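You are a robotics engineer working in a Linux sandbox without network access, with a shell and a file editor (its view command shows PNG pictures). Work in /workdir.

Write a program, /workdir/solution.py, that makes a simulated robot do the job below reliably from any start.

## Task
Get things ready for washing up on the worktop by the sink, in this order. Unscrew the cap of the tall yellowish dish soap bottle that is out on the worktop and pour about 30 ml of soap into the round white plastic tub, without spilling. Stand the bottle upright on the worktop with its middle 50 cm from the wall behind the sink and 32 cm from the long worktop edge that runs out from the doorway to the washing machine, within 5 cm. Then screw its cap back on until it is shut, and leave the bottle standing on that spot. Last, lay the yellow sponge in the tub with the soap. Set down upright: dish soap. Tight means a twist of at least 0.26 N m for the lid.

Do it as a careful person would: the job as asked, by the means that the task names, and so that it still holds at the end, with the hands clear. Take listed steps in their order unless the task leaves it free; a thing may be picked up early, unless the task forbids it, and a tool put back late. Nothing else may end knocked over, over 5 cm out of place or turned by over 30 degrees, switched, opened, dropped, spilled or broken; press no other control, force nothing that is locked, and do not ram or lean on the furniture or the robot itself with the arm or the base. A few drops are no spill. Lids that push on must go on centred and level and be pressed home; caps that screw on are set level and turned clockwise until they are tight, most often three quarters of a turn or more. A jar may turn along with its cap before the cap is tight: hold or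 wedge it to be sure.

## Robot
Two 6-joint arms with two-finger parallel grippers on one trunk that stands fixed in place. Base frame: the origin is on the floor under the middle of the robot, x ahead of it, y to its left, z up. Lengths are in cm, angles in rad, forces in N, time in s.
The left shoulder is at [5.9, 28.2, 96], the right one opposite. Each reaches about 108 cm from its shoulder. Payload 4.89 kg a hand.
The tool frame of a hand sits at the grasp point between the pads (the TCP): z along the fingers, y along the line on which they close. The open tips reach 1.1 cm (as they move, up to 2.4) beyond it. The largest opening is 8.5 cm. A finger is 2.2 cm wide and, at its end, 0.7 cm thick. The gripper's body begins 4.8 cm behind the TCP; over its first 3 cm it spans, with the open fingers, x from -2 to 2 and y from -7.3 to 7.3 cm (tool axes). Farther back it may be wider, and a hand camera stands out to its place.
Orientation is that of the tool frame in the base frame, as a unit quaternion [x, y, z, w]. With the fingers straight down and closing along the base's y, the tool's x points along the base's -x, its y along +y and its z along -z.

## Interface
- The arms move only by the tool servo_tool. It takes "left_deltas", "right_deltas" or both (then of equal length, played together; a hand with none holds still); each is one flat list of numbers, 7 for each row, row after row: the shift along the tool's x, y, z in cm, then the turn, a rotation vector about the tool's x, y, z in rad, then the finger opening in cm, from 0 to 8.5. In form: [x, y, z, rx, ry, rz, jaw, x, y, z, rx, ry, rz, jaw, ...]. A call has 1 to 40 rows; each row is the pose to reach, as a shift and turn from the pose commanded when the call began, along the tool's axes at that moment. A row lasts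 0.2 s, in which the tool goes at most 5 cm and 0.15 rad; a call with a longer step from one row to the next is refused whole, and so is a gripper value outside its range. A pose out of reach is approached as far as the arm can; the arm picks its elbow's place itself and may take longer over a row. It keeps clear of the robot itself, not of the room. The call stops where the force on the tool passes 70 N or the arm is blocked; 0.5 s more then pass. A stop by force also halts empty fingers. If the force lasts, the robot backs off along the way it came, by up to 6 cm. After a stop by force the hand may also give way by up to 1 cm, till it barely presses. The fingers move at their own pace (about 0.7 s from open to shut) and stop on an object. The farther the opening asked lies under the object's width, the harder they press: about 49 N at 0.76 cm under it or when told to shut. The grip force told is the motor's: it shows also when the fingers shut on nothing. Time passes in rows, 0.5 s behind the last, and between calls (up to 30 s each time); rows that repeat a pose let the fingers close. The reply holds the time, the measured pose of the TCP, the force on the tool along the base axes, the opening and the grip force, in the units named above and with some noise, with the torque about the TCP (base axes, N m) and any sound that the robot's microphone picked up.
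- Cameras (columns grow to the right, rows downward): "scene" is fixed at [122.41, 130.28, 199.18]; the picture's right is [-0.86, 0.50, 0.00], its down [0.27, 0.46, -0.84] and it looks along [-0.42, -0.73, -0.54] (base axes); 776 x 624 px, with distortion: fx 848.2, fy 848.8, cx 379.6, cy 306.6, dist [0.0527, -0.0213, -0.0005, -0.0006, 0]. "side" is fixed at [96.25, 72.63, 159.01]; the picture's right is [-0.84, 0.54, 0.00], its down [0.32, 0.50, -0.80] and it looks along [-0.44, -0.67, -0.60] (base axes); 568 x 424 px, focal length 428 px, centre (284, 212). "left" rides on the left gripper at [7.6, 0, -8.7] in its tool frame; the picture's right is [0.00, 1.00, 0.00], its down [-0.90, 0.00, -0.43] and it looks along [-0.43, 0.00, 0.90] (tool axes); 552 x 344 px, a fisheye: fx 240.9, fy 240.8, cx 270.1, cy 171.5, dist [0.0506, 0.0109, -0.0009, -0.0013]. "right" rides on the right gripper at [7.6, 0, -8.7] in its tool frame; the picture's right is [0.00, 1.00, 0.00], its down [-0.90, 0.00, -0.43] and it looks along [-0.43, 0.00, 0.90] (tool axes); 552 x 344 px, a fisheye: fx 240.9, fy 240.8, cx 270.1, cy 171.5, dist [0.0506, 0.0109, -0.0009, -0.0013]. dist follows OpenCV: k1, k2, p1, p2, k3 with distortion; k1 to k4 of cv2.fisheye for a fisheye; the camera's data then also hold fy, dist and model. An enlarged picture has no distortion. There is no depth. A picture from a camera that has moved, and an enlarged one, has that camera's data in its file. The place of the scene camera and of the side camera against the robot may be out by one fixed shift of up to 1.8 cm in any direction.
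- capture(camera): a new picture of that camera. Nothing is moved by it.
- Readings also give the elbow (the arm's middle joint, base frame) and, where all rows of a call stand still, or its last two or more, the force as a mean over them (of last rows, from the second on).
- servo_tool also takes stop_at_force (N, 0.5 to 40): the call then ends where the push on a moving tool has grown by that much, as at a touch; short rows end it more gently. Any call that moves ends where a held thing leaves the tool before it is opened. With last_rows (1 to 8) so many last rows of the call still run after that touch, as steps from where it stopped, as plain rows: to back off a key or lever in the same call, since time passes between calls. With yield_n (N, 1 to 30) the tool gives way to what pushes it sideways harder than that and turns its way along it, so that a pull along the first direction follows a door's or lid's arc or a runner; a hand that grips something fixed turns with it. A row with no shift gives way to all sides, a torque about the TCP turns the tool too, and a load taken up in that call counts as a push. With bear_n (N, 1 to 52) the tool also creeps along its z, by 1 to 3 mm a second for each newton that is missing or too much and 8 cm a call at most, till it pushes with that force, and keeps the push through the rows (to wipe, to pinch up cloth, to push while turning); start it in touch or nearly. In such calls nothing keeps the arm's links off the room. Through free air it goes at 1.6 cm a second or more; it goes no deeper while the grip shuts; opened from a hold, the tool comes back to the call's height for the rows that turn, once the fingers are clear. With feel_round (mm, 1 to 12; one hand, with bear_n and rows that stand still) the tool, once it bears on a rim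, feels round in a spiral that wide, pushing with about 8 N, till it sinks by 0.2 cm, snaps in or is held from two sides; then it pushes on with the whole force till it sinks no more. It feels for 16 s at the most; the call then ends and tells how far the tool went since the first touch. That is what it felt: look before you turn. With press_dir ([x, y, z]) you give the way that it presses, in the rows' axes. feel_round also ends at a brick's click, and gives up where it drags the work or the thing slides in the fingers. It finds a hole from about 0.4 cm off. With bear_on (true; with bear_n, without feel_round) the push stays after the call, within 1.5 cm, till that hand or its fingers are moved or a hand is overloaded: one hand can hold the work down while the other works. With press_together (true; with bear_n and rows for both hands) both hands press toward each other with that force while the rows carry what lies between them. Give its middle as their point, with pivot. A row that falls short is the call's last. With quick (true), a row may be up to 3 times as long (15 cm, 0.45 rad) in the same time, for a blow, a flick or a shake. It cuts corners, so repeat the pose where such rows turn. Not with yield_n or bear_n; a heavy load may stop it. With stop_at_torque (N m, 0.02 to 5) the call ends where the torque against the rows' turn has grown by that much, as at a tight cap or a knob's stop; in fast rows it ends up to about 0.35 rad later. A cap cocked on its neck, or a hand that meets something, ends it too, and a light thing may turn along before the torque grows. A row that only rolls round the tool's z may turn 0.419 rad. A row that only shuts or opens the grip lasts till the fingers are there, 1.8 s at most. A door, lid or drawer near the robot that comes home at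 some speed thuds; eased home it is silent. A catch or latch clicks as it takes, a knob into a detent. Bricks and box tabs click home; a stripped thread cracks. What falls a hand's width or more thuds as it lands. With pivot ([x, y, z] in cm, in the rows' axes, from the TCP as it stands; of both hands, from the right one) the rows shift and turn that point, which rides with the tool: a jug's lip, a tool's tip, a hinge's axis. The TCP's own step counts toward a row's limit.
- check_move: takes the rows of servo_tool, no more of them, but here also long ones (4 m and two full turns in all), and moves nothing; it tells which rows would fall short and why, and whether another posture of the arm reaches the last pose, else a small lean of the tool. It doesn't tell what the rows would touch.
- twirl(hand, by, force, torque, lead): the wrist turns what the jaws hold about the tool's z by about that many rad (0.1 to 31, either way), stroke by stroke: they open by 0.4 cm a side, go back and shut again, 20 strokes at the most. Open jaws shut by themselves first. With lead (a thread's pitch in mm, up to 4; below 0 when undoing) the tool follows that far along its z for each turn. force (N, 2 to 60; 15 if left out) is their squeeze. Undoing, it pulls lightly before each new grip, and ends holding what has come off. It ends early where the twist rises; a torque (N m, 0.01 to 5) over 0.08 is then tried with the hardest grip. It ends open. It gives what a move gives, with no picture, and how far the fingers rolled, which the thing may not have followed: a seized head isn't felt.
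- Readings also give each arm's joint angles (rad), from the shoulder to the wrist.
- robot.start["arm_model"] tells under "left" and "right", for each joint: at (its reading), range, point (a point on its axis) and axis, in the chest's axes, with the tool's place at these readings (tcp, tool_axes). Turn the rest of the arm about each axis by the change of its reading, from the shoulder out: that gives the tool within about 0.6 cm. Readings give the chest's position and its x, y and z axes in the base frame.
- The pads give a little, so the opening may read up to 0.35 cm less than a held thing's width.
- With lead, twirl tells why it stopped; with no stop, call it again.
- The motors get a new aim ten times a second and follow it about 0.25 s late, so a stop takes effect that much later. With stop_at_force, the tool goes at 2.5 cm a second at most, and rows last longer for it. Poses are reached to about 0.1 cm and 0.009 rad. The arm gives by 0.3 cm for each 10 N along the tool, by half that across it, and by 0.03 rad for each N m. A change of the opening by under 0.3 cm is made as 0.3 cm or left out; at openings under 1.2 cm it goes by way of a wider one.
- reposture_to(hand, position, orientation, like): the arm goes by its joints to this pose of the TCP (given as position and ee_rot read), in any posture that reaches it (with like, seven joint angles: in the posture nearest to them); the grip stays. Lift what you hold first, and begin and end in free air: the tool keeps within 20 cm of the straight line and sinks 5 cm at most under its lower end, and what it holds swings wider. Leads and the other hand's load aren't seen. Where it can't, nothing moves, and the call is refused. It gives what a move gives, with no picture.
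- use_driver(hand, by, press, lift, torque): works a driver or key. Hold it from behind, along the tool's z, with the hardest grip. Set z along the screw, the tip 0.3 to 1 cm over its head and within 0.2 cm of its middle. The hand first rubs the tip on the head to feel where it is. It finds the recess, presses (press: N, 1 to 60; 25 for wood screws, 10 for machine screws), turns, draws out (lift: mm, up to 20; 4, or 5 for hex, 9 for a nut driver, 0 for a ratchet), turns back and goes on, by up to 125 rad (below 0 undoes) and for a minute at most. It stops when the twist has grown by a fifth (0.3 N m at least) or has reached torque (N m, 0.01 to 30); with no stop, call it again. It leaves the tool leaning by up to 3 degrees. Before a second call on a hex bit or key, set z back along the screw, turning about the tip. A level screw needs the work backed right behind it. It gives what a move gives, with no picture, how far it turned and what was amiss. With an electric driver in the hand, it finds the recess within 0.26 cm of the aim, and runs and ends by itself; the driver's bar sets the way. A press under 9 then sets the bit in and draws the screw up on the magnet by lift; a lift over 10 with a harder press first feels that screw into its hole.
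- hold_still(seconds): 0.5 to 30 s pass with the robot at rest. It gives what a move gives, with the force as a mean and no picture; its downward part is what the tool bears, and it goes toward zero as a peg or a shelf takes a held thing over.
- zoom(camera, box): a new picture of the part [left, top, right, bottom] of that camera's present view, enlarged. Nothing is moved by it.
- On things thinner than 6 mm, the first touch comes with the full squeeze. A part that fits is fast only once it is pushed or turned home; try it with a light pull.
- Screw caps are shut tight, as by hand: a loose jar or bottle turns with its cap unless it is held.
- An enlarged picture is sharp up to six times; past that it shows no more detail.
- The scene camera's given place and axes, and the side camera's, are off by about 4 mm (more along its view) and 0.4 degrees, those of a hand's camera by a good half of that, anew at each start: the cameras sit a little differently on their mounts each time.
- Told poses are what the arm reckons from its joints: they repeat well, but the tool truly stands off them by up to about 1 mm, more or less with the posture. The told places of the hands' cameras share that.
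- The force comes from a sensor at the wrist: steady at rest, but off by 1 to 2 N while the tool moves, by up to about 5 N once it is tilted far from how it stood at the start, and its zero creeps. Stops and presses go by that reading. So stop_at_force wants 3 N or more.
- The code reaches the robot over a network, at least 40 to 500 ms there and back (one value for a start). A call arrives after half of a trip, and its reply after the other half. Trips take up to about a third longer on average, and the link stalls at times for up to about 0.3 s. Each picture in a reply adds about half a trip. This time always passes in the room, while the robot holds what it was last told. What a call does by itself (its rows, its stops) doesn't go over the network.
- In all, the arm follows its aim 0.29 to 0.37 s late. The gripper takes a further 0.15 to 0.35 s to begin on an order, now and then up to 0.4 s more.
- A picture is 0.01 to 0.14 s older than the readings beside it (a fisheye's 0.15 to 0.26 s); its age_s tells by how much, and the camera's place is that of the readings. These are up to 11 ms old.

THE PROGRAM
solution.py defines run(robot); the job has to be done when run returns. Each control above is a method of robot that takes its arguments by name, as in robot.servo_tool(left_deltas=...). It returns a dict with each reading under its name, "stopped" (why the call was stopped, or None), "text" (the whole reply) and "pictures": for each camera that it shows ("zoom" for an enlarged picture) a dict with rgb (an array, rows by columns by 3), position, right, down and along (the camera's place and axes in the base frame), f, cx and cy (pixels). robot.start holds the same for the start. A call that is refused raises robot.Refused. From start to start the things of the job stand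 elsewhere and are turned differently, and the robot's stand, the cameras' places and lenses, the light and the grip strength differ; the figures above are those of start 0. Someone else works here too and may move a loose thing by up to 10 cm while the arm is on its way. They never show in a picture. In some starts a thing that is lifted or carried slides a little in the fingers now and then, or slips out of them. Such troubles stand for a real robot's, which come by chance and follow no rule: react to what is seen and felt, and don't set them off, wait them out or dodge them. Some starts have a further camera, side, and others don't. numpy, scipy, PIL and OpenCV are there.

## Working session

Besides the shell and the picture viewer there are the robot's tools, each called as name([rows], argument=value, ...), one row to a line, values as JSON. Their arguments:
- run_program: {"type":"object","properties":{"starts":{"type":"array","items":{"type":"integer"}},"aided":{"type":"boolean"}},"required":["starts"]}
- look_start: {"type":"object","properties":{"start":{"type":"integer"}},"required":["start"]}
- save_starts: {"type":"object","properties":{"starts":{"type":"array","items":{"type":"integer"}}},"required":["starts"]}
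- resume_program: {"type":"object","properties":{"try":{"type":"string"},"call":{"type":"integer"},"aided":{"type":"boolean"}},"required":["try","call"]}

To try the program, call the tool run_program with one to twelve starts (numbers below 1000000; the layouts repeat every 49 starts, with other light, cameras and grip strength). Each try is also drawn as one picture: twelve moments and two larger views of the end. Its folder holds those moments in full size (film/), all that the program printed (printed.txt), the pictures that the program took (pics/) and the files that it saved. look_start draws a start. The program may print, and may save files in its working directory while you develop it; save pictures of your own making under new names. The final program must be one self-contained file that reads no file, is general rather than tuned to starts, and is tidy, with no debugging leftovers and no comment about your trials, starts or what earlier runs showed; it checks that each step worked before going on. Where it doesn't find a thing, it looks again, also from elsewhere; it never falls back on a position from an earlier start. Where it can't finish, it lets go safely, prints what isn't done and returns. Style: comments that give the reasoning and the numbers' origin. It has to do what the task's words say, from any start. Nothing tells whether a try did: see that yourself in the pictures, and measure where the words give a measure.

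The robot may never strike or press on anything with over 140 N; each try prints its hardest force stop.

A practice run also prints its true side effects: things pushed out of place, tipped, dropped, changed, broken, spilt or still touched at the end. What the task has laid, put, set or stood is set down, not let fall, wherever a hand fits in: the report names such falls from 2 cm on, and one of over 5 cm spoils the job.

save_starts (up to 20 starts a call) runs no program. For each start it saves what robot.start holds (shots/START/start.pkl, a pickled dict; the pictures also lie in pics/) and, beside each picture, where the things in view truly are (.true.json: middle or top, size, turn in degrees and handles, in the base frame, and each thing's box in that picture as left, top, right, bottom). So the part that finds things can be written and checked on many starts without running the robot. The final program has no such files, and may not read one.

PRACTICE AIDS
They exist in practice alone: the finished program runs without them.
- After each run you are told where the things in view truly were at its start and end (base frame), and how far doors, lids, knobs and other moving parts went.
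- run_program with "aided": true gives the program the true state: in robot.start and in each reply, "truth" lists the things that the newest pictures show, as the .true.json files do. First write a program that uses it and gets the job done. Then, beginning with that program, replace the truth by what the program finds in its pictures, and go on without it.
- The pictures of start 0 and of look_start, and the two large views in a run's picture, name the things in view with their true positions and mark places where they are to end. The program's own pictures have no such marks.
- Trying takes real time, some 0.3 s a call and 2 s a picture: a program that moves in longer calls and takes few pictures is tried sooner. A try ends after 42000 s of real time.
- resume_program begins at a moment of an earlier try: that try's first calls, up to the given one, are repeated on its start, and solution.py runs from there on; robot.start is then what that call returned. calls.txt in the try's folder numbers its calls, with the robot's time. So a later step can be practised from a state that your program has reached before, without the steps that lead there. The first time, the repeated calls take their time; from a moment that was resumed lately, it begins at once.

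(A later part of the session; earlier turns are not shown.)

```bash
cd /workdir; cat > dev/mont.py <<'E'
import sys
from PIL import Image, ImageDraw
def mont(paths,out,cols,scale=1.0,labels=None):
    ims=[Image.open(p).convert('RGB') if isinstance(p,str) else Image.fromarray(p) for p in paths]
    w=max(i.width for i in ims);h=max(i.height for i in ims)
    w=int(w*scale);h=int(h*scale)
    rows=(len(ims)+cols-1)//cols
    M=Image.new('RGB',(w*cols,h*rows))
    for k,i in enumerate(ims):
        i=i.resize((int(i.width*scale),int(i.height*scale)),Image.LANCZOS)
        ImageDraw.Draw(i).text((4,4),str(labels[k]) if labels else (paths[k][-40:] if isinstance(paths[k],str) else str(k)),fill=(255,0,255))
        M.paste(i,((k%cols)*w,(k//cols)*h))
    M.save(out)
if __name__=='__main__':
    mont(sys.argv[4:],sys.argv[1],int(sys.argv[2]),float(sys.argv[3]))
E
python3 dev/mont.py /tmp/m1.png 3 0.8 shots/{1,2,3,4,5,6,7,8,9}/pics/000_scene.png; python3 dev/mont.py /tmp/m2.png 3 1 shots/{1,2,3,4,5,6}/pics/000_{left,right}.png; cat shots/2/pics/000_scene.true.json; echo;  cat shots/14/pics/000_scene.true.json
```

```text
{"time_s": 0.0, "things": [{"name": "dish soap", "centre": [60.3, 23.2, 101.0], "size": [7.2, 4.3, 22.0], "yaw": 170.0, "tilt": 0, "foot_top_z": [90.0, 112.0], "box": [414, 333, 480, 469]}, {"name": "food tub", "centre": [84.7, -12.2, 93.5], "size": [12.0, 11.4, 7.0], "yaw": -88.0, "tilt": 0, "foot_top_z": [90.0, 97.0], "box": [95, 282, 192, 375]}, {"name": "sink side worktop", "top": [79.0, -4.0, 90.0], "size": [44.0, 34.0], "yaw": 180.0}, {"name": "sponge", "centre": [70.0, -33.5, 93.0], "corners": [[67.1, -38.3, 93.8], [72.9, -38.2, 92.2], [72.8, -28.7, 93.8], [67.0, -28.8, 93.8]], "top_z": 94.9, "box": [168, 193, 228, 251]}, {"name": "lid", "centre": [60.3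, 23.2, 111.5], "size": [3.2, 3.2, 1.6], "yaw": 170.0, "tilt": 0, "foot_top_z": [110.7, 112.3], "box": [438, 311, 470, 344]}, {"name": "cleaning cloth", "centre": [68.5, -31.9, 90.7], "corners": [[76.9, -41.4, 90.3], [78.4, -20.7, 90.4], [65.3, -20.6, 90.8], [59.2, -40.5, 91.4]], "top_z": 92.5, "own_corners": [[78.4, -20.7, 90.4], [76.1, -26.3, 90.8], [66.7, -42.4, 90.2], [76.9, -41.4, 90.3]], "lies_open": 0.6, "box": [143, 187, 259, 293]}]}
{"time_s": 0.0, "things": [{"name": "dish soap", "centre": [66.0, 28.7, 101.0], "size": [7.2, 4.3, 22.0], "yaw": 107.0, "tilt": 0, "foot_top_z": [90.0, 112.0], "box": [522, 275, 583, 382]}, {"name": "food tub", "centre": [80.1, -9.2, 93.5], "size": [12.0, 11.4, 7.0], "yaw": 0.0, "tilt": 0, "foot_top_z": [90.0, 97.0], "box": [252, 380, 339, 473]}, {"name": "sink side worktop", "top": [74.0, -4.0, 90.0], "size": [44.0, 34.0], "yaw": 180.0}, {"name": "sponge", "centre": [65.0, -33.5, 93.0], "corners": [[62.1, -38.2, 93.8], [67.9, -38.2, 92.2], [67.8, -28.7, 93.8], [62.0, -28.8, 93.8]], "top_z": 94.9, "box": [138, 329, 195, 372]}, {"name": "lid", "centre": [66.0, 28.7, 111.5], "size": [3.2, 3.2, 1.6], "yaw": 107.0, "tilt": 0, "foot_top_z": [110.7, 112.3], "box": [558, 259, 584, 283]}, {"name": "water glass", "centre": [81.0, 43.5, 94.8], "size": [7.4, 7.0, 9.5], "yaw": 180.0, "tilt": 0, "foot_top_z": [90.0, 99.5], "box": [643, 392, 719, 468]}, {"name": "coffee mill crank", "centre": [90.0, 48.2, 109.4], "handles": [[90.0, 45.5, 111.1]], "moves": "turns", "axis": [0.0, 0.0, -1.0], "pivot": [90.0, 54.0, 106.3], "now": -0.0, "shut_open": [0.0, 360.0], "box": [760, 402, 779, 439]}]}
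```

View /tmp/m1.png

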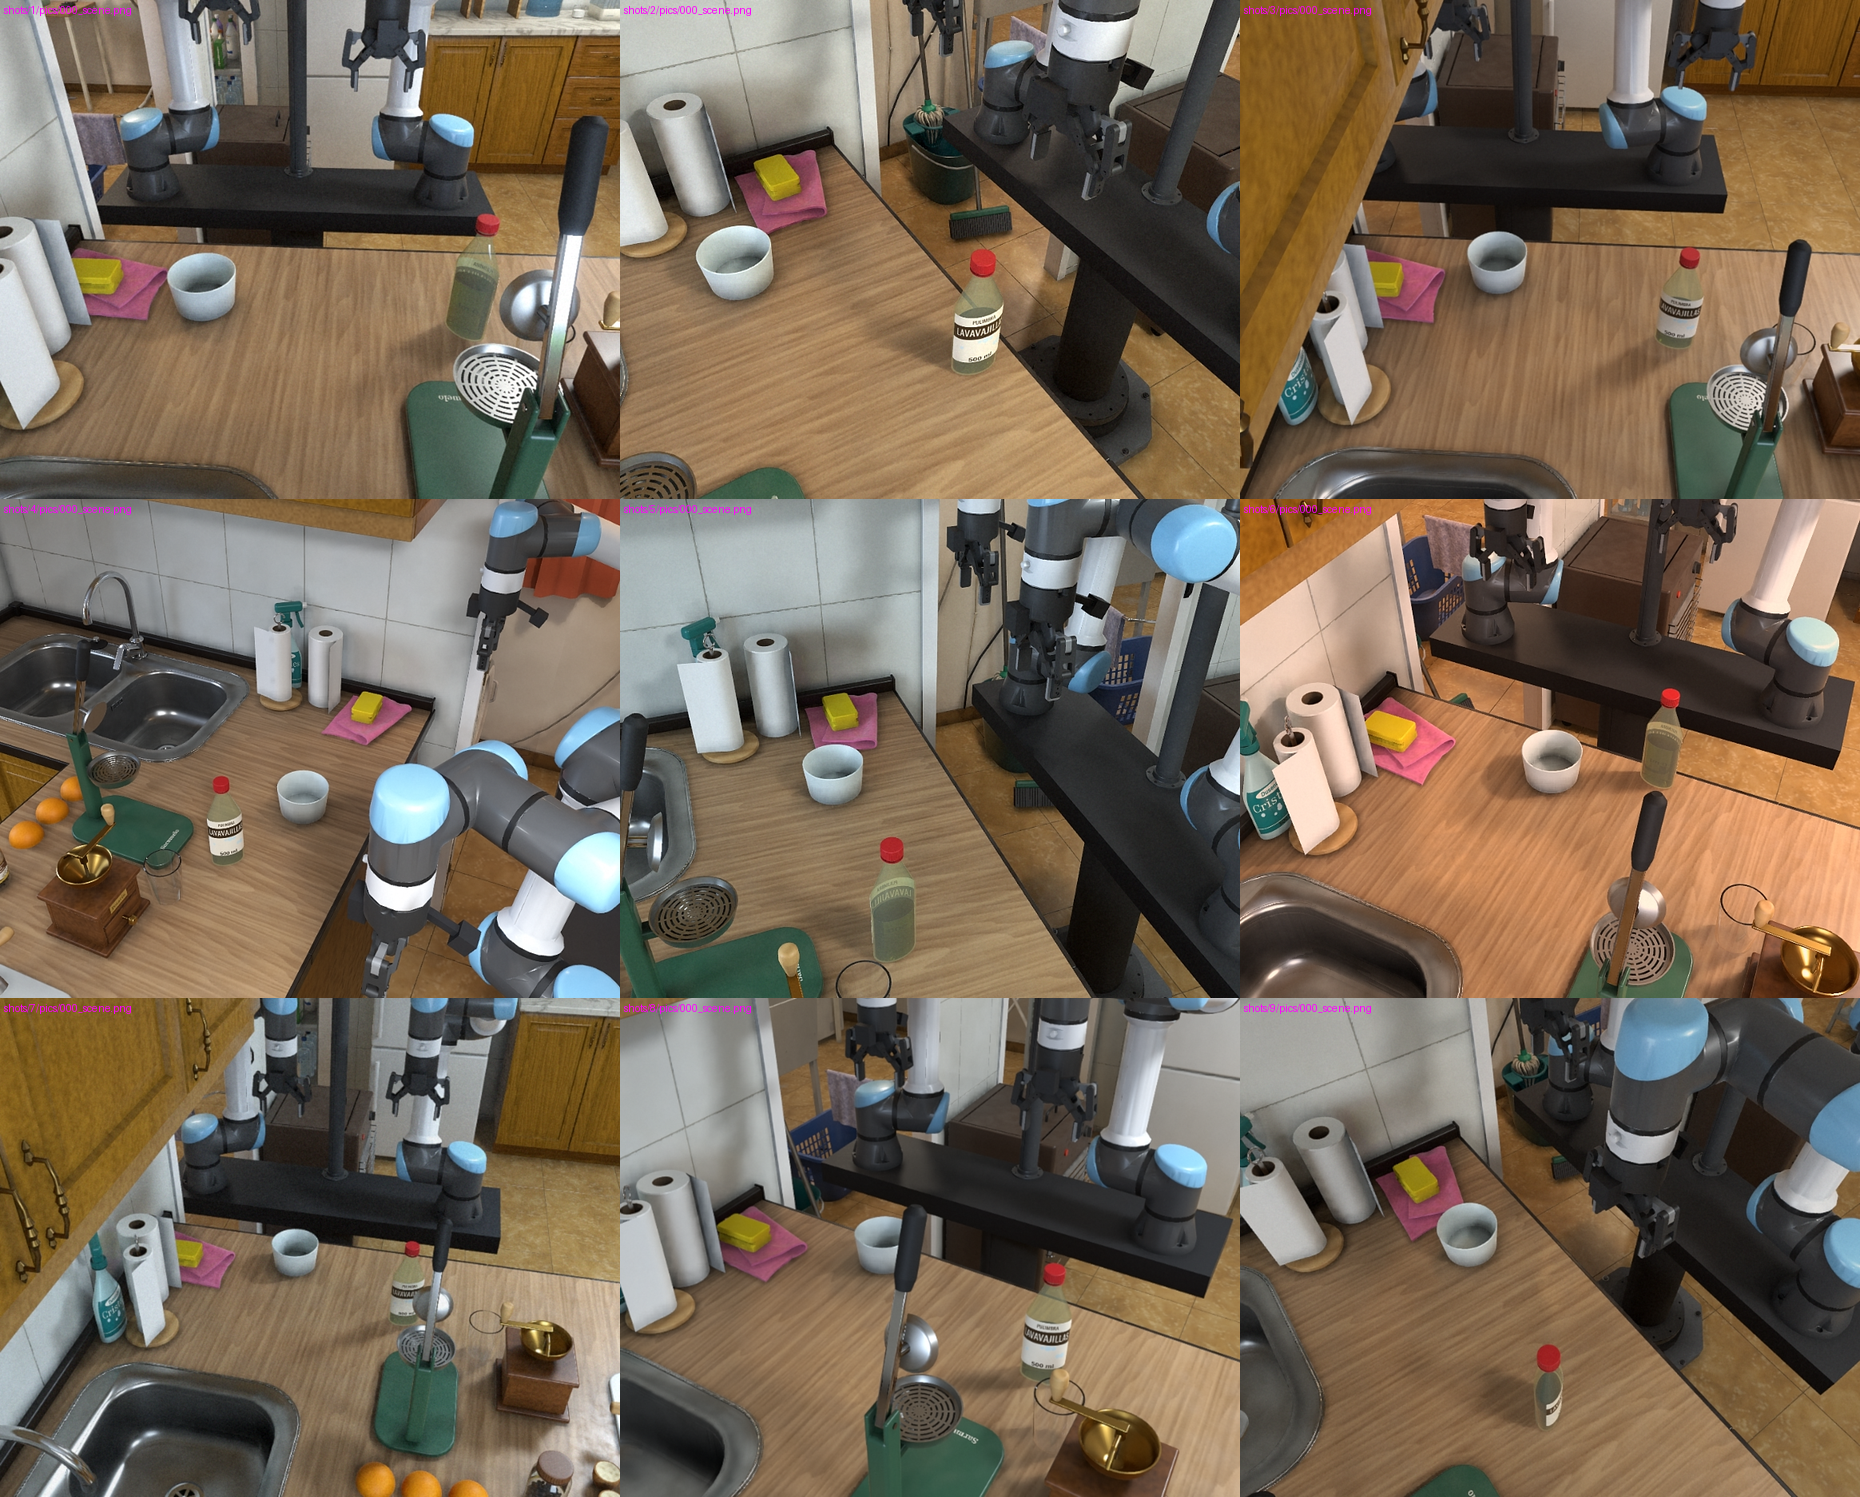

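View /tmp/m2.png

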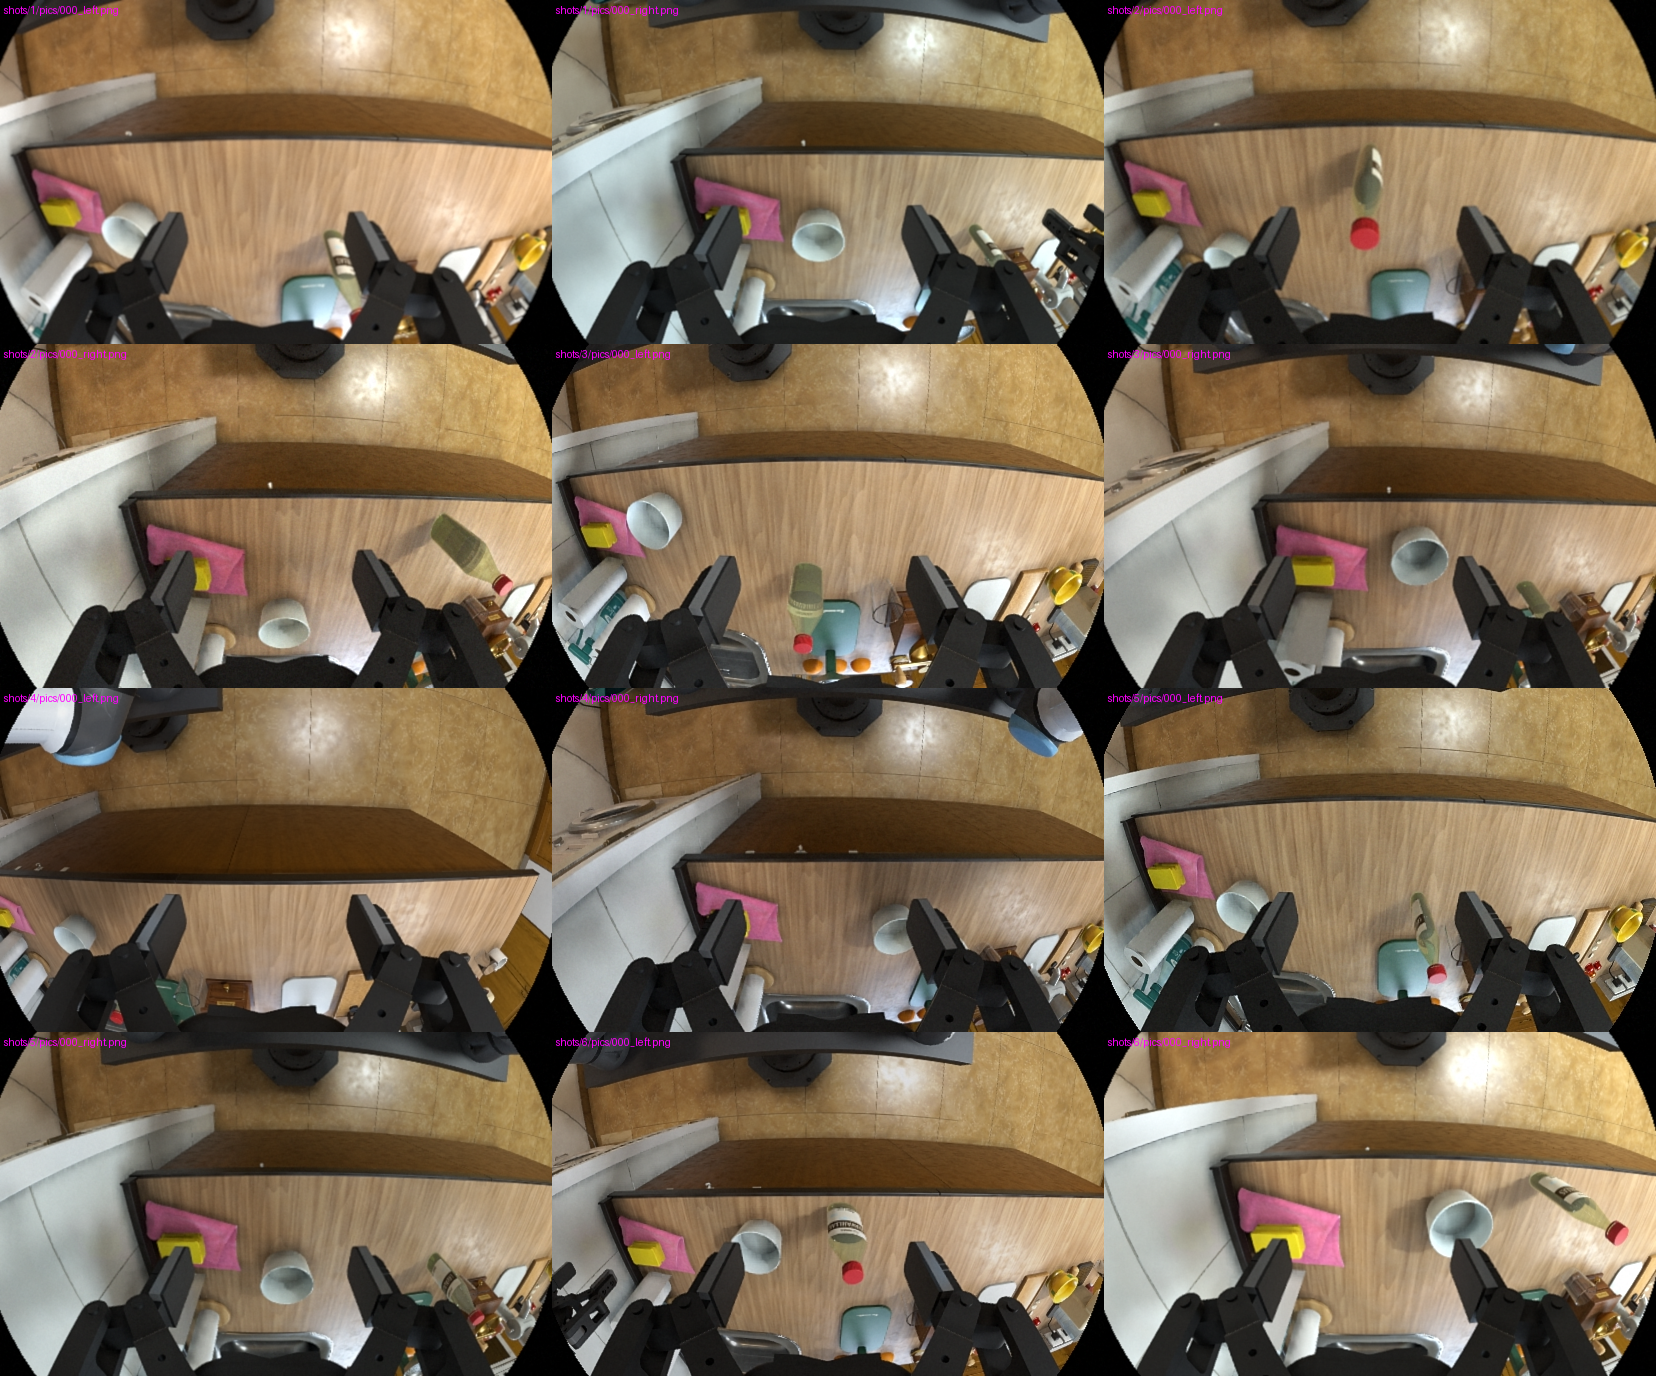

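```bash
cd /workdir; python3 dev/mont.py /tmp/m1.png 3 0.8 shots/{10,22,28,36,12,17,31,16,27}/pics/000_scene.png; python3 - <<'E'
import pickle, json, numpy as np
for i in range(40):
    th={}
    for c in ['scene','side','left','right']:
        for t in json.load(open(f'shots/{i}/pics/000_{c}.true.json'))['things']: th[t['name']]=t
    W=np.array(th['sink side worktop']['top'][:2]); o=W-[26,41]
    print(i,'corner',o,'B',np.round(th['dish soap']['centre'][:2]-o,1),'T',np.round(th['food tub']['centre'][:2]-o,1),'|T-G|',round(np.linalg.norm(th['food tub']['centre'][:2]-o-[32,50]),1),'|B-T|',round(np.linalg.norm(np.subtract(th['food tub']['centre'][:2],th['dish soap']['centre'][:2])),1))
E
```

```text
0 corner [ 48. -35.] B [28.7 68. ] T [16.  38.6] |T-G| 19.6 |B-T| 32.0
1 corner [ 48. -45.] B [24.4 79.6] T [19.9 33.6] |T-G| 20.4 |B-T| 46.2
2 corner [ 53. -45.] B [ 7.3 68.2] T [31.7 32.8] |T-G| 17.2 |B-T| 43.0
3 corner [ 48. -35.] B [26.9 70.1] T [11.8 35.5] |T-G| 24.9 |B-T| 37.8
4 corner [ 53. -45.] B [26.4 74.9] T [17.9 53.8] |T-G| 14.6 |B-T| 22.7
5 corner [ 43. -45.] B [25.3 77.7] T [24.3 35.5] |T-G| 16.4 |B-T| 42.2
6 corner [ 48. -45.] B [ 4.4 66.5] T [11.9 46.7] |T-G| 20.4 |B-T| 21.2
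7 corner [ 43. -40.] B [26.4 70.7] T [11.4 40.7] |T-G| 22.6 |B-T| 33.5
8 corner [ 53. -45.] B [21.2 81.8] T [ 6.7 40.7] |T-G| 27.0 |B-T| 43.6
9 corner [ 43. -40.] B [23.3 69.8] T [15.9 32.6] |T-G| 23.7 |B-T| 37.9
10 corner [ 48. -40.] B [30.5 71. ] T [37.1 30. ] |T-G| 20.6 |B-T| 41.5
11 corner [ 48. -35.] B [28.6 70.1] T [46.1 44.9] |T-G| 15.0 |B-T| 30.7
12 corner [ 48. -35.] B [22.9 76.3] T [18.3 38.9] |T-G| 17.6 |B-T| 37.7
13 corner [ 53. -45.] B [18.9 81.9] T [11.5 53.7] |T-G| 20.8 |B-T| 29.2
14 corner [ 48. -45.] B [18.  73.7] T [32.1 35.8] |T-G| 14.2 |B-T| 40.4
15 corner [ 43. -40.] B [ 8.1 81.5] T [34.2 30.6] |T-G| 19.5 |B-T| 57.2
16 corner [ 53. -35.] B [22.1 77.8] T [ 7.5 43.3] |T-G| 25.4 |B-T| 37.5
17 corner [ 43. -40.] B [27.9 72.1] T [ 6.5 35.1] |T-G| 29.5 |B-T| 42.7
18 corner [ 48. -45.] B [ 6.2 80. ] T [15.1 43.4] |T-G| 18.1 |B-T| 37.7
19 corner [ 48. -45.] B [30.9 79.3] T [12.2 52.5] |T-G| 20.0 |B-T| 32.7
20 corner [ 48. -35.] B [20.4 82.9] T [39.7 30. ] |T-G| 21.4 |B-T| 56.3
21 corner [ 48. -45.] B [22.5 78.2] T [33.  36.8] |T-G| 13.2 |B-T| 42.7
22 corner [ 48. -40.] B [12.6 71.2] T [37.9 35.5] |T-G| 15.7 |B-T| 43.8
23 corner [ 38. -50.] B [25.  79.4] T [47.2 27.1] |T-G| 27.5 |B-T| 56.8
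24 corner [ 43. -55.] B [19.6 91.9] T [ 6.7 48.4] |T-G| 25.4 |B-T| 45.4
25 corner [ 53. -40.] B [17.2 80.8] T [34.7 36.3] |T-G| 14.0 |B-T| 47.8
26 corner [ 53. -40.] B [ 5.3 67. ] T [18.6 45.1] |T-G| 14.3 |B-T| 25.6
27 corner [ 48. -35.] B [18.5 94.3] T [ 6.6 52.5] |T-G| 25.5 |B-T| 43.5
28 corner [ 48. -40.] B [31.4 71.8] T [18.8 37.4] |T-G| 18.2 |B-T| 36.6
29 corner [ 53. -40.] B [19.6 71.8] T [10.9 44. ] |T-G| 21.9 |B-T| 29.1
30 corner [ 53. -45.] B [23.1 93.7] T [17.9 38.6] |T-G| 18.1 |B-T| 55.3
31 corner [ 53. -35.] B [ 6.8 82.3] T [11.6 33.3] |T-G| 26.4 |B-T| 49.2
32 corner [ 48. -40.] B [24.5 74.5] T [12.2 41.8] |T-G| 21.4 |B-T| 34.9
33 corner [ 48. -40.] B [12.3 92.7] T [15.2 33.5] |T-G| 23.5 |B-T| 59.3
34 corner [ 48. -35.] B [13.5 81.7] T [18.2 34.7] |T-G| 20.6 |B-T| 47.2
35 corner [ 48. -45.] B [15.1 82.6] T [11.1 45.5] |T-G| 21.4 |B-T| 37.3
36 corner [ 43. -40.] B [19.9 70.9] T [17.9 52.4] |T-G| 14.3 |B-T| 18.6
37 corner [ 48. -45.] B [25.8 65.4] T [17.4 45.7] |T-G| 15.2 |B-T| 21.4
38 corner [ 48. -35.] B [ 5.  70.2] T [10.  46.8] |T-G| 22.2 |B-T| 23.9
39 corner [ 43. -40.] B [18.4 66.7] T [11.5 36.7] |T-G| 24.4 |B-T| 30.8
```

View /tmp/m1.png

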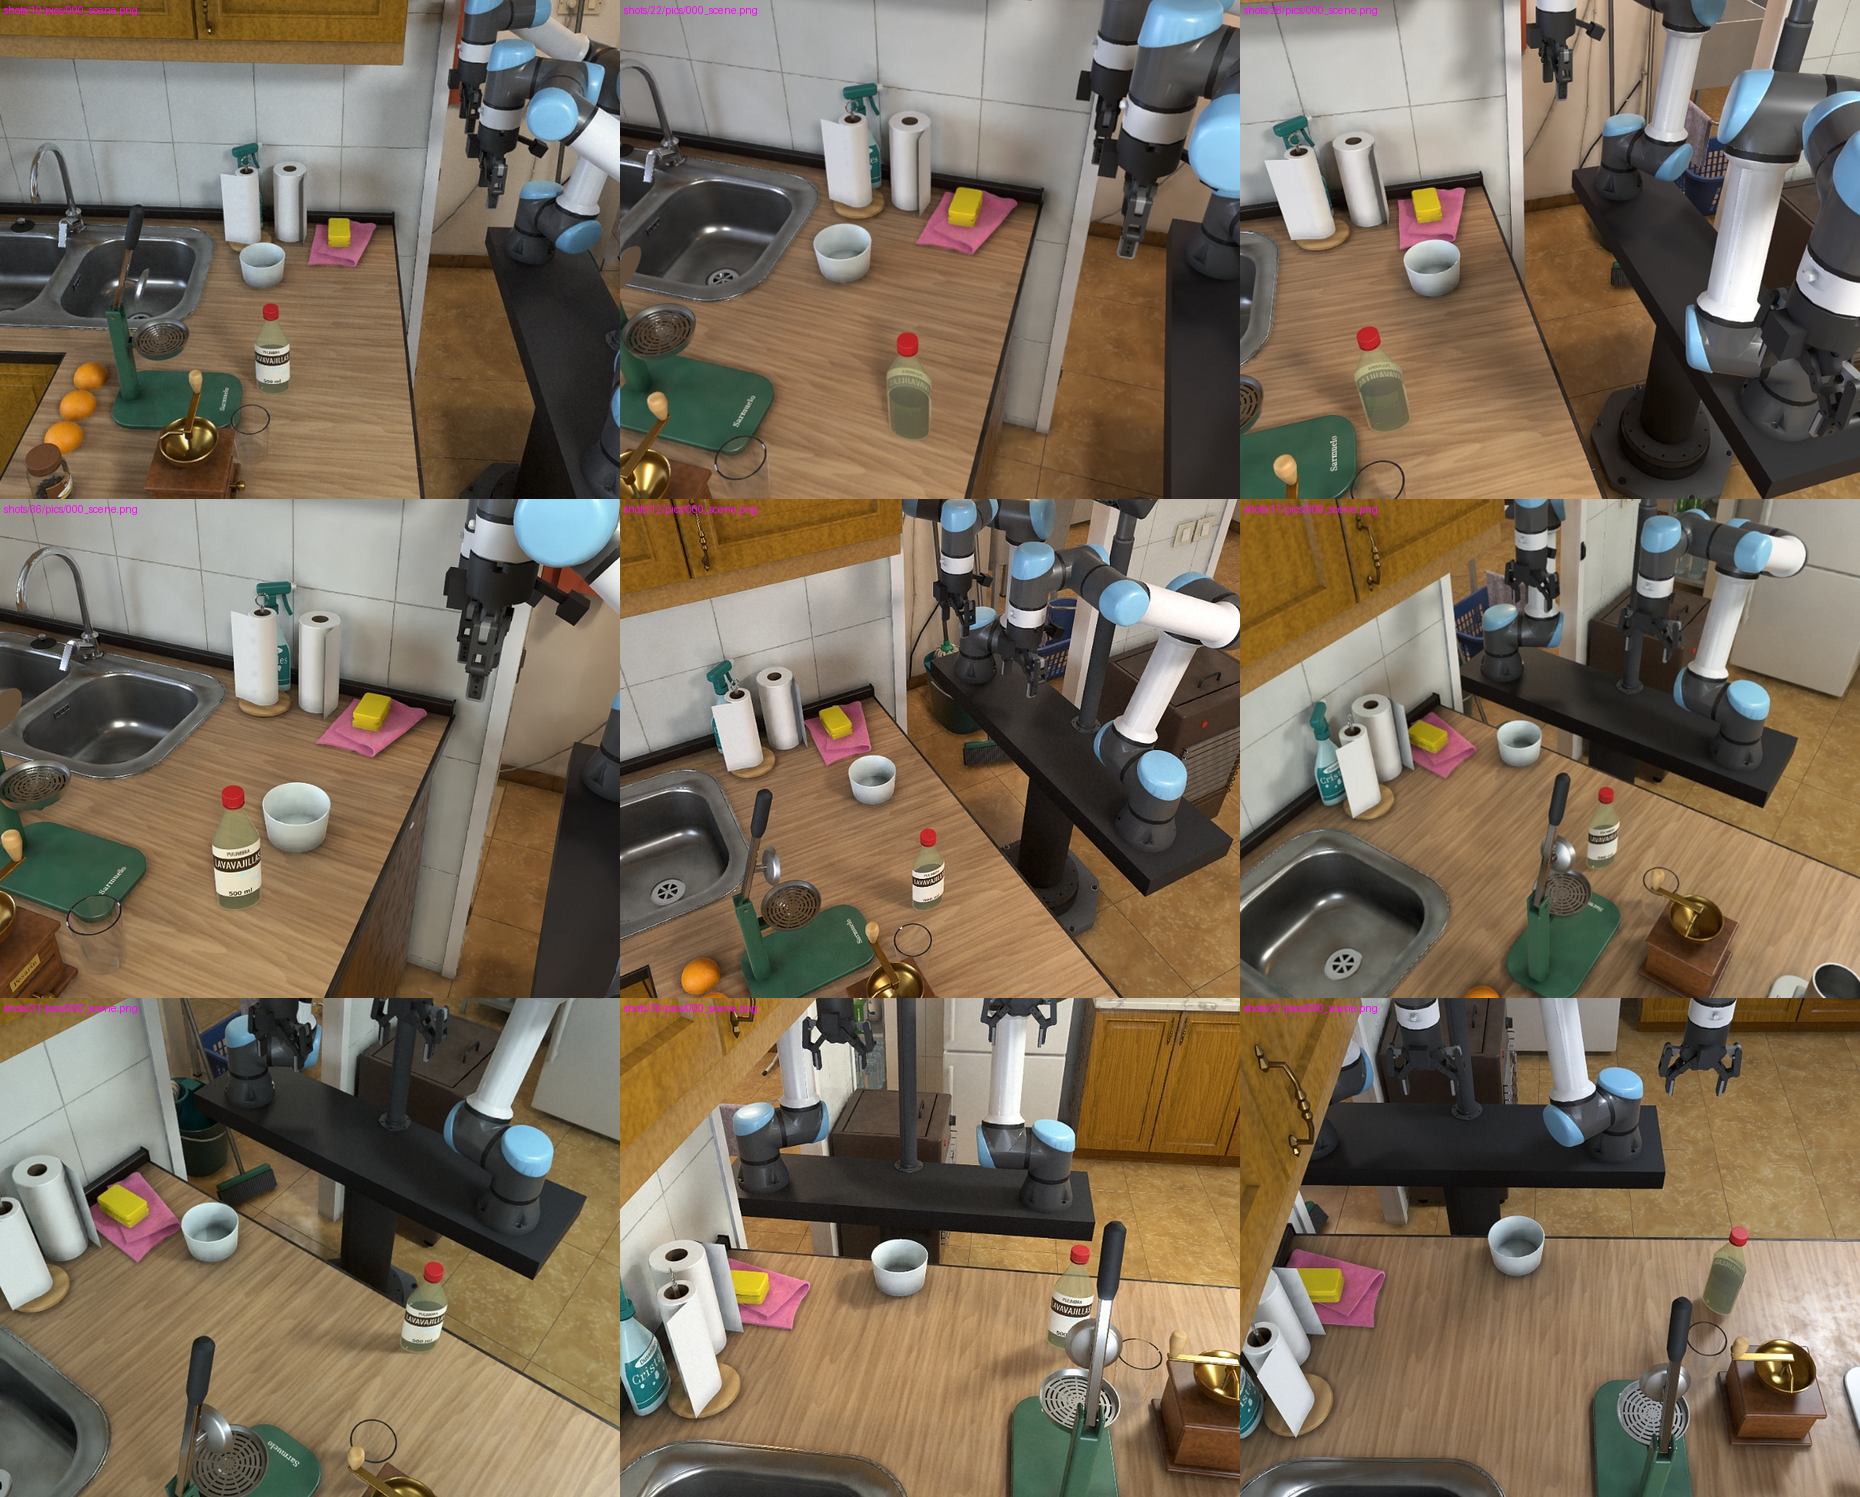

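```bash
cd /workdir; cat > dev/geo.py <<'E'
import pickle, json, numpy as np, cv2
def load(i):
    s=pickle.load(open(f'/workdir/shots/{i}/start.pkl','rb'))
    th={}
    for c in s['pictures']:
        for t in json.load(open(f'/workdir/shots/{i}/pics/000_{c}.true.json'))['things']: th[t['name']]=t
    W=np.array(th['sink side worktop']['top'][:2]); o=np.r_[W-[26,41],0]
    return s,th,o
def K(p): return np.array([[p['f'],0,p['cx']],[0,p.get('fy',p['f']),p['cy']],[0,0,1.]])
def Rm(p): return np.array([p['right'],p['down'],p['along']],float)
def rays(p,uv):
    uv=np.asarray(uv,float).reshape(-1,1,2)
    if p.get('model')=='fisheye': n=cv2.fisheye.undistortPoints(uv,K(p),np.array(p['dist'],float))
    elif 'dist' in p: n=cv2.undistortPoints(uv,K(p),np.array(p['dist'],float))
    else: n=cv2.undistortPoints(uv,K(p),None)
    d=np.c_[n.reshape(-1,2),np.ones(len(uv))]@Rm(p)
    return d/np.linalg.norm(d,axis=1,keepdims=True)
def proj(p,X):
    c=(np.asarray(X,float).reshape(-1,3)-p['position'])@Rm(p).T
    if p.get('model')=='fisheye':
        r=np.hypot(c[:,0],c[:,1]);th=np.arctan2(r,c[:,2]);k=p['dist']
        d=th*(1+k[0]*th**2+k[1]*th**4+k[2]*th**6+k[3]*th**8)/np.maximum(r,1e-9)
        return np.c_[p['cx']+p['f']*d*c[:,0],p['cy']+p['fy']*d*c[:,1]]
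    return cv2.projectPoints(c,np.zeros(3),np.zeros(3),K(p),np.array(p.get('dist',[0]*5),float))[0].reshape(-1,2)
def tri(obs):
    A=np.zeros((3,3));b=np.zeros(3);L=[]
    for i,cam,uv in obs:
        s,th,o=load(i);p=s['pictures'][cam];d=rays(p,uv)[0];M=np.eye(3)-np.outer(d,d);A+=M;b+=M@(p['position']-o);L.append((M,p['position']-o))
    X=np.linalg.solve(A,b)
    return np.round(X,1),[round(float(np.linalg.norm(M@(X-c))),1) for M,c in L]
def onz(i,cam,uv,z):
    s,th,o=load(i);p=s['pictures'][cam];d=rays(p,uv)[0]
    return np.round(p['position']+d*(z-p['position'][2])/d[2]-o,1)
E
cd dev; python3 - <<'E'
from geo import *
order=[10,22,28,36,12,17,31,16,27]
def m(i,x,y):
    k=order.index(i); return (i,'scene',((x-620*(k%3))/0.8,(y-499*(k//3))/0.8))
print('cupboard corner',tri([m(10,403,66),m(12,898,556),(0,'scene',(341,88)),(4,'scene',(515,52))]))
print('juicer handle',tri([m(10,136,205),m(12,764,790),m(17,1562,773),(0,'scene',(172,329)),m(31,205,1337),m(27,1682,1298)]))
print('juicer sieve',tri([m(10,161,339),m(12,791,900),(0,'scene',(201,499)),m(22,657,329)]))
print('juicer press',tri([m(12,770,863),m(17,1556,852),(0,'scene',(177,438)),m(27,1664,1380)]))
print('roll1 top',tri([m(10,289,167),m(22,910,120),m(36,319,620),m(12,775,676),m(31,37,1170),(0,'scene',(182,248))]))
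print('roll2 top',tri([m(10,247,175),m(22,853,119),m(36,262,612),m(12,737,693),(0,'scene',(134,266))]))
print('crank',tri([m(10,195,372),m(22,657,396),m(12,872,923),m(17,1658,872),(0,'scene',(307,514))]))
print('glass top',tri([m(10,251,418),m(22,741,457),m(12,913,940),m(36,94,913),(0,'scene',(359,549))]))
print('upstand end',tri([m(10,394,215),m(22,1043,175),m(36,455,702),m(12,873,686),(0,'scene',(303,272))]))
print('frame foot',onz(*m(36,455,978),0),onz(*m(36,443,975),0),onz(*m(22,1049,432),0),onz(*m(22,1037,430),0))
print('juicer base',onz(*m(10,243,390),92),onz(*m(10,240,428),92),onz(*m(10,112,425),92),onz(*m(22,775,385),92),onz(*m(22,755,450),92))
print('sink',onz(*m(10,214,232),90),onz(*m(10,195,327),90))
print('edge',onz(*m(10,424,495),90),onz(*m(10,395,225),90),onz(*m(36,305,990),90))
print('paper flap',tri([m(22,930,131),m(36,340,627),m(12,793,679),(0,'scene',(209,253))]), onz(0,'scene',(222,345),90))
print('paper flap2',tri([m(22,821,121),m(36,231,612),m(12,713,702),(0,'scene',(104,279))]))
E
```

```text
cupboard corner (array([  4.3,  30.5, 149.1]), [0.0, 1.1, 0.5, 0.6])
juicer handle (array([ 52.2,  75.6, 139. ]), [0.7, 0.9, 1.0, 0.4, 1.4, 0.1])
juicer sieve (array([ 51.8,  75.6, 108.8]), [0.8, 0.5, 0.7, 0.4])
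juicer press (array([ 53.9,  75.4, 121.4]), [0.8, 0.6, 0.5, 0.4])
roll1 top (array([ 31. ,  10. , 113.7]), [0.4, 1.2, 0.8, 1.3, 1.0, 0.8])
roll2 top (array([ 42.4,  14.8, 114.6]), [1.4, 1.2, 1.2, 0.7, 1.0])
crank (array([ 41.8,  89.6, 113.1]), [0.5, 0.4, 1.0, 0.3, 0.6])
glass top (array([ 33. ,  88.9, 101. ]), [0.2, 1.1, 1.1, 0.9, 0.6])
upstand end (array([ 1. ,  2.9, 96.3]), [1.3, 3.5, 0.5, 1.9, 0.4])
frame foot [-9.4 -1.2  0. ] [-5.8 -0.8  0. ] [-12.2  -1.6   0. ] [-8.4 -1.3  0. ]
juicer base [36.8 73.3 92. ] [36.  83.7 92. ] [62.  84.2 92. ] [37.4 68.7 92. ] [34.8 81.5 92. ]
sink [54.1  7.7 90. ] [51.6 51.  90. ]
edge [ 0.1 95.8 90. ] [-0.   0.8 90. ] [ 5.2 81.5 90. ]
paper flap (array([ 26.3,  10.7, 112. ]), [1.2, 1.2, 1.6, 0.1]) [26.7 13.2 90. ]
paper flap2 (array([ 48.8,  16.7, 115. ]), [1.1, 0.9, 0.4, 0.7])
```

```bash
cd /workdir; cat > solution.py <<'E'
import numpy as np, os, sys
def run(robot):
    print(os.getcwd(), os.listdir('.'), sys.path)
    s=robot.start
    print([k for k in s])
    print(s['truth'])
    r=robot.zoom(camera='scene',box=[260,385,390,515])
    print(r['text']); print({k:(v if k!='rgb' else v.shape) for k,v in r['pictures']['zoom'].items()}); print(r.get('truth'))
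    r=robot.zoom(camera='side',box=[195,270,310,390])
    r=robot.zoom(camera='side',box=[150,160,280,280])
    r=robot.zoom(camera='left',box=[240,215,340,315])
    print(r['text']); print({k:(v if k!='rgb' else v.shape) for k,v in r['pictures']['zoom'].items()})
    for t in [0.5,0.5,0.5,2,2,2,5,5,5,10,10,10,30,30]:
        r=robot.hold_still(seconds=t)
        print(t,r['time'],r['left_force'],r['right_force'],r['left_torque'],r['right_torque'])
    print(r['text'])
    r=robot.servo_tool(left_deltas=[0,0,1,0,0,0,8.5]*3)
    print(r['text'],list(r),list(r['pictures']))
    r=robot.check_move(left_deltas=[-100,0,1,0,0,0,8.5])
    print(r['text'],list(r))
    r=robot.capture(camera='left')
    print(r['text'],list(r))
E
```

```text
(no output)
```

run_program(starts=[0], aided=true)

```text
start 0: the program ran to its end; ended at 123 s after 21 calls; force stops 0; side effects: none; picture: runs/003_start0/film.png
truly, at the start (base frame, cm): dish soap middle [76.7, 33.0, 101.0], turned -43.0 degrees; food tub middle [64.0, 3.6, 93.5], turned -30.0 degrees; sink side worktop top [74.0, 6.0, 90.0], turned 180.0 degrees; sponge middle [65.0, -23.5, 93.0]
truly, at the end (base frame, cm): dish soap middle [76.7, 33.0, 101.0], turned -43.0 degrees; food tub middle [64.0, 3.6, 93.5], turned -30.0 degrees; sink side worktop top [74.0, 6.0, 90.0], turned 180.0 degrees; sponge middle [65.0, -23.5, 93.0]
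30 91.0 [0.1, 0.0, -0.1] [0.2, -0.1, -0.3] [0.0, 0.0, -0.01] [0.0, 0.04, 0.0]
30 121.6 [0.1, 0.3, -0.1] [0.1, -0.2, -0.3] [-0.04, 0.02, -0.01] [0.03, 0.02, -0.01]
time: 121.6
left_position: [38.1, 28.28, 135.96]
left_ee_rot: [0.0, 1.0, 0.0, -0.001]
left_force: [0.1, 0.3, -0.1]
left_mean force: [0.11, 0.06, -0.1]
left_torque: [-0.04, 0.02, -0.01]
left_gripper_width: 8.51
left_grip_force: 0.0
left_joint angles: [0.01, -0.229, 0.0, 1.178, 0.948, 1.571, 0.01]
left_elbow: [-3.62, 41.4, 137.4]
right_position: [37.37, -10.54, 132.14]
right_ee_rot: [0.0, 1.0, 0.0, 0.0]
right_force: [0.1, -0.2, -0.3]
right_mean force: [0.17, -0.11, -0.22]
right_torque: [0.03, 0.02, -0.01]
right_gripper_width: 8.51
right_grip_force: 0.0
right_joint angles: [0.48, -0.059, 0.0, 1.155, 1.096, 1.571, 0.482]
right_elbow: [3.39, -42.5, 138.39]
chest position: [0.01, -0.02, 95.99]
chest axes: [[1.0, 0.0, 0.0], [0.0, 1.0, 0.0], [0.0, 0.0, 1.0]]
time: 122.9
left_position: [38.11, 28.27, 134.95]
left_ee_rot: [0.0, 1.0, 0.0, -0.001]
left_force: [-1.0, -0.1, -0.1]
left_mean force: [-0.55, -0.05, -0.34]
left_torque: [0.0, -0.15, 0.0]
left_gripper_width: 8.51
left_grip_force: 0.0
left_joint angles: [0.01, -0.243, 0.0, 1.22, 0.976, 1.571, 0.01]
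left_elbow: [-4.21, 41.41, 137.32]
right_position: [37.36, -10.55, 132.14]
right_ee_rot: [0.001, 1.0, 0.0, 0.0]
right_force: [0.1, -0.1, -0.1]
right_mean force: [0.13, -0.12, -0.19]
right_torque: [0.01, 0.02, 0.0]
right_gripper_width: 8.51
right_grip_force: 0.0
right_joint angles: [0.48, -0.059, 0.0, 1.155, 1.096, 1.571, 0.482]
right_elbow: [3.39, -42.5, 138.39]
left joints allow a turn about the tool's z of: [2.967, -2.967]
chest position: [0.01, -0.02, 95.99]
chest axes: [[1.0, 0.0, 0.0], [0.0, 1.0, 0.0], [0.0, 0.0, 1.0]] ['stopped', 'text', 'time', 'left_position', 'left_ee_rot', 'left_force', 'left_mean force', 'left_torque', 'left_gripper_width', 'left_grip_force', 'left_joint angles', 'left_elbow', 'right_position', 'right_ee_rot', 'right_force', 'right_mean force', 'right_torque', 'right_gripper_width', 'right_grip_force', 'right_joint angles', 'right_elbow', "left joints allow a turn about the tool's z of", 'chest position', 'chest axes', 'truth', 'pictures'] []
left hand would fall short: row 1 (row 1: joint 3 at its end (1 is at the shoulder); short by 69.7 cm and 0.0 rad; no clear posture reaches the last pose from here) ['stopped', 'text', 'left hand would fall short', 'truth', 'pictures']
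taken ['stopped', 'text', 'taken', 'truth', 'pictures']
```

```bash
cd /workdir; ls -R runs/003_start0 | head -50; head -c 4500 runs/003_start0/printed.txt; cat runs/003_start0/calls.txt | head -8; python3 dev/mont.py /tmp/m1.png 2 1 runs/003_start0/pics/*zoom*.png
```

```text
runs/003_start0:
calls.txt
film
film.png
pics
printed.txt
solution.py

runs/003_start0/film:
00_0s.png
01_7s.png
02_12s.png
03_17s.png
04_23s.png
05_29s.png
06_39s.png
07_50s.png
08_60s.png
09_91s.png
10_122s.png
11_123s.png

runs/003_start0/pics:
000_left.json
000_left.png
000_right.json
000_right.png
000_scene.json
000_scene.png
000_side.json
000_side.png
001_zoom.json
001_zoom.png
002_zoom.json
002_zoom.png
003_zoom.json
003_zoom.png
004_zoom.json
004_zoom.png
031_left.json
031_left.png
['stopped', 'text', 'time', 'left_position', 'left_ee_rot', 'left_force', 'left_torque', 'left_gripper_width', 'left_grip_force', 'left_joint angles', 'left_elbow', 'right_position', 'right_ee_rot', 'right_force', 'right_torque', 'right_gripper_width', 'right_grip_force', 'right_joint angles', 'right_elbow', 'chest position', 'chest axes', 'truth', 'pictures', 'arm_model']
[{'name': 'dish soap', 'centre': [76.7, 33.0, 101.0], 'size': [7.2, 4.3, 22.0], 'yaw': -43.0, 'tilt': 0, 'foot_top_z': [90.0, 112.0]}, {'name': 'food tub', 'centre': [64.0, 3.6, 93.5], 'size': [12.0, 11.4, 7.0], 'yaw': -30.0, 'tilt': 0, 'foot_top_z': [90.0, 97.0]}, {'name': 'sink side worktop', 'top': [74.0, 6.0, 90.0], 'size': [44.0, 34.0], 'yaw': 180.0}, {'name': 'sponge', 'centre': [65.0, -23.5, 93.0], 'corners': [[62.1, -28.2, 93.8], [67.9, -28.2, 92.2], [67.8, -18.7, 93.8], [62.0, -18.8, 93.8]], 'top_z': 94.9}]
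4.85 times; it has an f, cx and cy of its own
{'position': array([122.41, 130.28, 199.18]), 'right': array([-0.8646,  0.5024,  0.    ]), 'down': array([ 0.2699,  0.4645, -0.8434]), 'along': array([-0.4237, -0.7293, -0.5373]), 'f': 4116.8, 'cx': 652.4, 'cy': -379.8, 'age_s': 0.071, 'rgb': (628, 776, 3)}
[{'name': 'dish soap', 'centre': [76.7, 33.0, 101.0], 'size': [7.2, 4.3, 22.0], 'yaw': -43.0, 'tilt': 0, 'foot_top_z': [90.0, 112.0]}, {'name': 'food tub', 'centre': [64.0, 3.6, 93.5], 'size': [12.0, 11.4, 7.0], 'yaw': -30.0, 'tilt': 0, 'foot_top_z': [90.0, 97.0]}, {'name': 'sink side worktop', 'top': [74.0, 6.0, 90.0], 'size': [44.0, 34.0], 'yaw': 180.0}, {'name': 'sponge', 'centre': [65.0, -23.5, 93.0], 'corners': [[62.1, -28.2, 93.8], [67.9, -28.2, 92.2], [67.8, -18.7, 93.8], [62.0, -18.8, 93.8]], 'top_z': 94.9}]
4.60 times; it has an f, cx and cy of its own
{'position': array([ 30.64,  28.34, 144.71]), 'right': array([ 0.0011,  1.    , -0.0012]), 'down': array([ 9.034e-01, -5.000e-04,  4.290e-01]), 'along': array([ 0.429 , -0.0015, -0.9034]), 'f': 1109.1, 'cx': 169.5, 'cy': -202.7, 'age_s': 0.227, 'rgb': (552, 552, 3)}
0.5 1.8 [0.1, 0.3, 0.1] [0.0, -0.1, -0.2] [-0.03, 0.02, 0.0] [0.02, 0.01, -0.01]
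0.5 2.9 [0.1, 0.1, 0.1] [0.1, -0.2, -0.1] [-0.01, 0.03, -0.01] [0.04, 0.02, 0.0]
0.5 4.0 [0.0, 0.2, 0.0] [0.1, -0.3, 0.0] [-0.02, 0.01, 0.0] [0.05, 0.02, 0.0]
2 6.6 [0.0, 0.1, 0.2] [0.3, -0.4, -0.2] [-0.02, 0.01, 0.0] [0.06, 0.04, 0.0]
2 9.2 [0.0, 0.2, -0.1] [0.1, -0.2, -0.2] [-0.02, 0.0, 0.01] [0.03, 0.03, 0.01]
2 11.8 [0.1, 0.3, -0.1] [0.0, -0.2, -0.3] [-0.05, 0.01, 0.0] [0.04, -0.01, 0.0]
5 17.4 [0.1, 0.1, 0.0] [0.2, -0.4, -0.3] [-0.02, 0.01, 0.0] [0.05, 0.02, 0.01]
5 23.0 [0.2, 0.0, 0.0] [0.2, -0.3, -0.1] [0.0, 0.02, 0.0] [0.05, 0.02, 0.0]
5 28.6 [0.1, 0.0, -0.2] [0.2, -0.3, -0.2] [-0.01, 0.01, 0.0] [0.04, 0.02, -0.01]
10 39.2 [0.3, 0.0, -0.1] [0.1, -0.2, -0.1] [-0.01, 0.03, 0.0] [0.03, 0.0, 0.0]
10 49.8 [0.0, -0.1, -0.1] [0.1, -0.3, -0.2] [0.01, -0.01, 0.0] [0.05, 0.01, 0.0]
10 60.4 [-0.1, 0.0, -0.2] [0.1, -0.3, -0.3] [0.0, -0.02, 0.0] [0.03, 0.02, 0.0]
30 91.0 [0.1, 0.0, -0.1] [0.2, -0.1, -0.3] [0.0, 0.0, -0.01] [0.0, 0.04, 0.0]
30 121.6 [0.1, 0.3, -0.1] [0.1, -0.2, -0.3] [-0.04, 0.02, -0.01] [0.03, 0.02, -0.01]
time: 121.6
left_position: [38.1, 28.28, 135.96]
left_ee_rot: [0.0, 1.0, 0.0, -0.001]
left_force: [0.1, 0.3, -0.1]
left_mean force: [0.11, 0.06, -0.1]
left_torque: [-0.04, 0.02, -0.01]
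left_gripper_width: 8.51
left_grip_force: 0.0
left_joint angles: [0.01, -0.229, 0.0, 1.178, 0.948, 1.571, 0.01]
left_elbow: [-3.62, 41.4, 137.4]
right_position: [37.37, -10.54, 132.14]
right_ee_rot: [0.0, 1.0, 0.0, 0.0]
right_force: [0.1, -0.2, -0.3]
right_mean force: [0.17, -0.11, -0.22]
right_torque: [0.03, 0.02, -0.01]
right_gripper_width: 8.51
right_grip_force: 0.0
right_joint angles: [0.48, -0.059, 0.0, 1.155, 1.096, 1.571, 0.482]
right_elbow: [3.39, -42.5, 138.39]
chest position: [0.01, -0.02, 95.99]
chest axes: [[1.0, 0.0, 0.0], [0.0, 1.0, 0.0], [0.0, 0.0, 1.0]]
time: 122.9
left_position: [38.11, 28.27, 134.95]
left_ee_rot: [0.0, 1.0, 0.0, -0.001]
left_force: [-1.0, -0.1, -0.1]
left_m1 0.1 s zoom
2 0.3 s zoom
3 0.5 s zoom
4 0.6 s zoom
5 1.8 s hold_still
6 2.9 s hold_still
7 4.0 s hold_still
8 6.6 s hold_still
```

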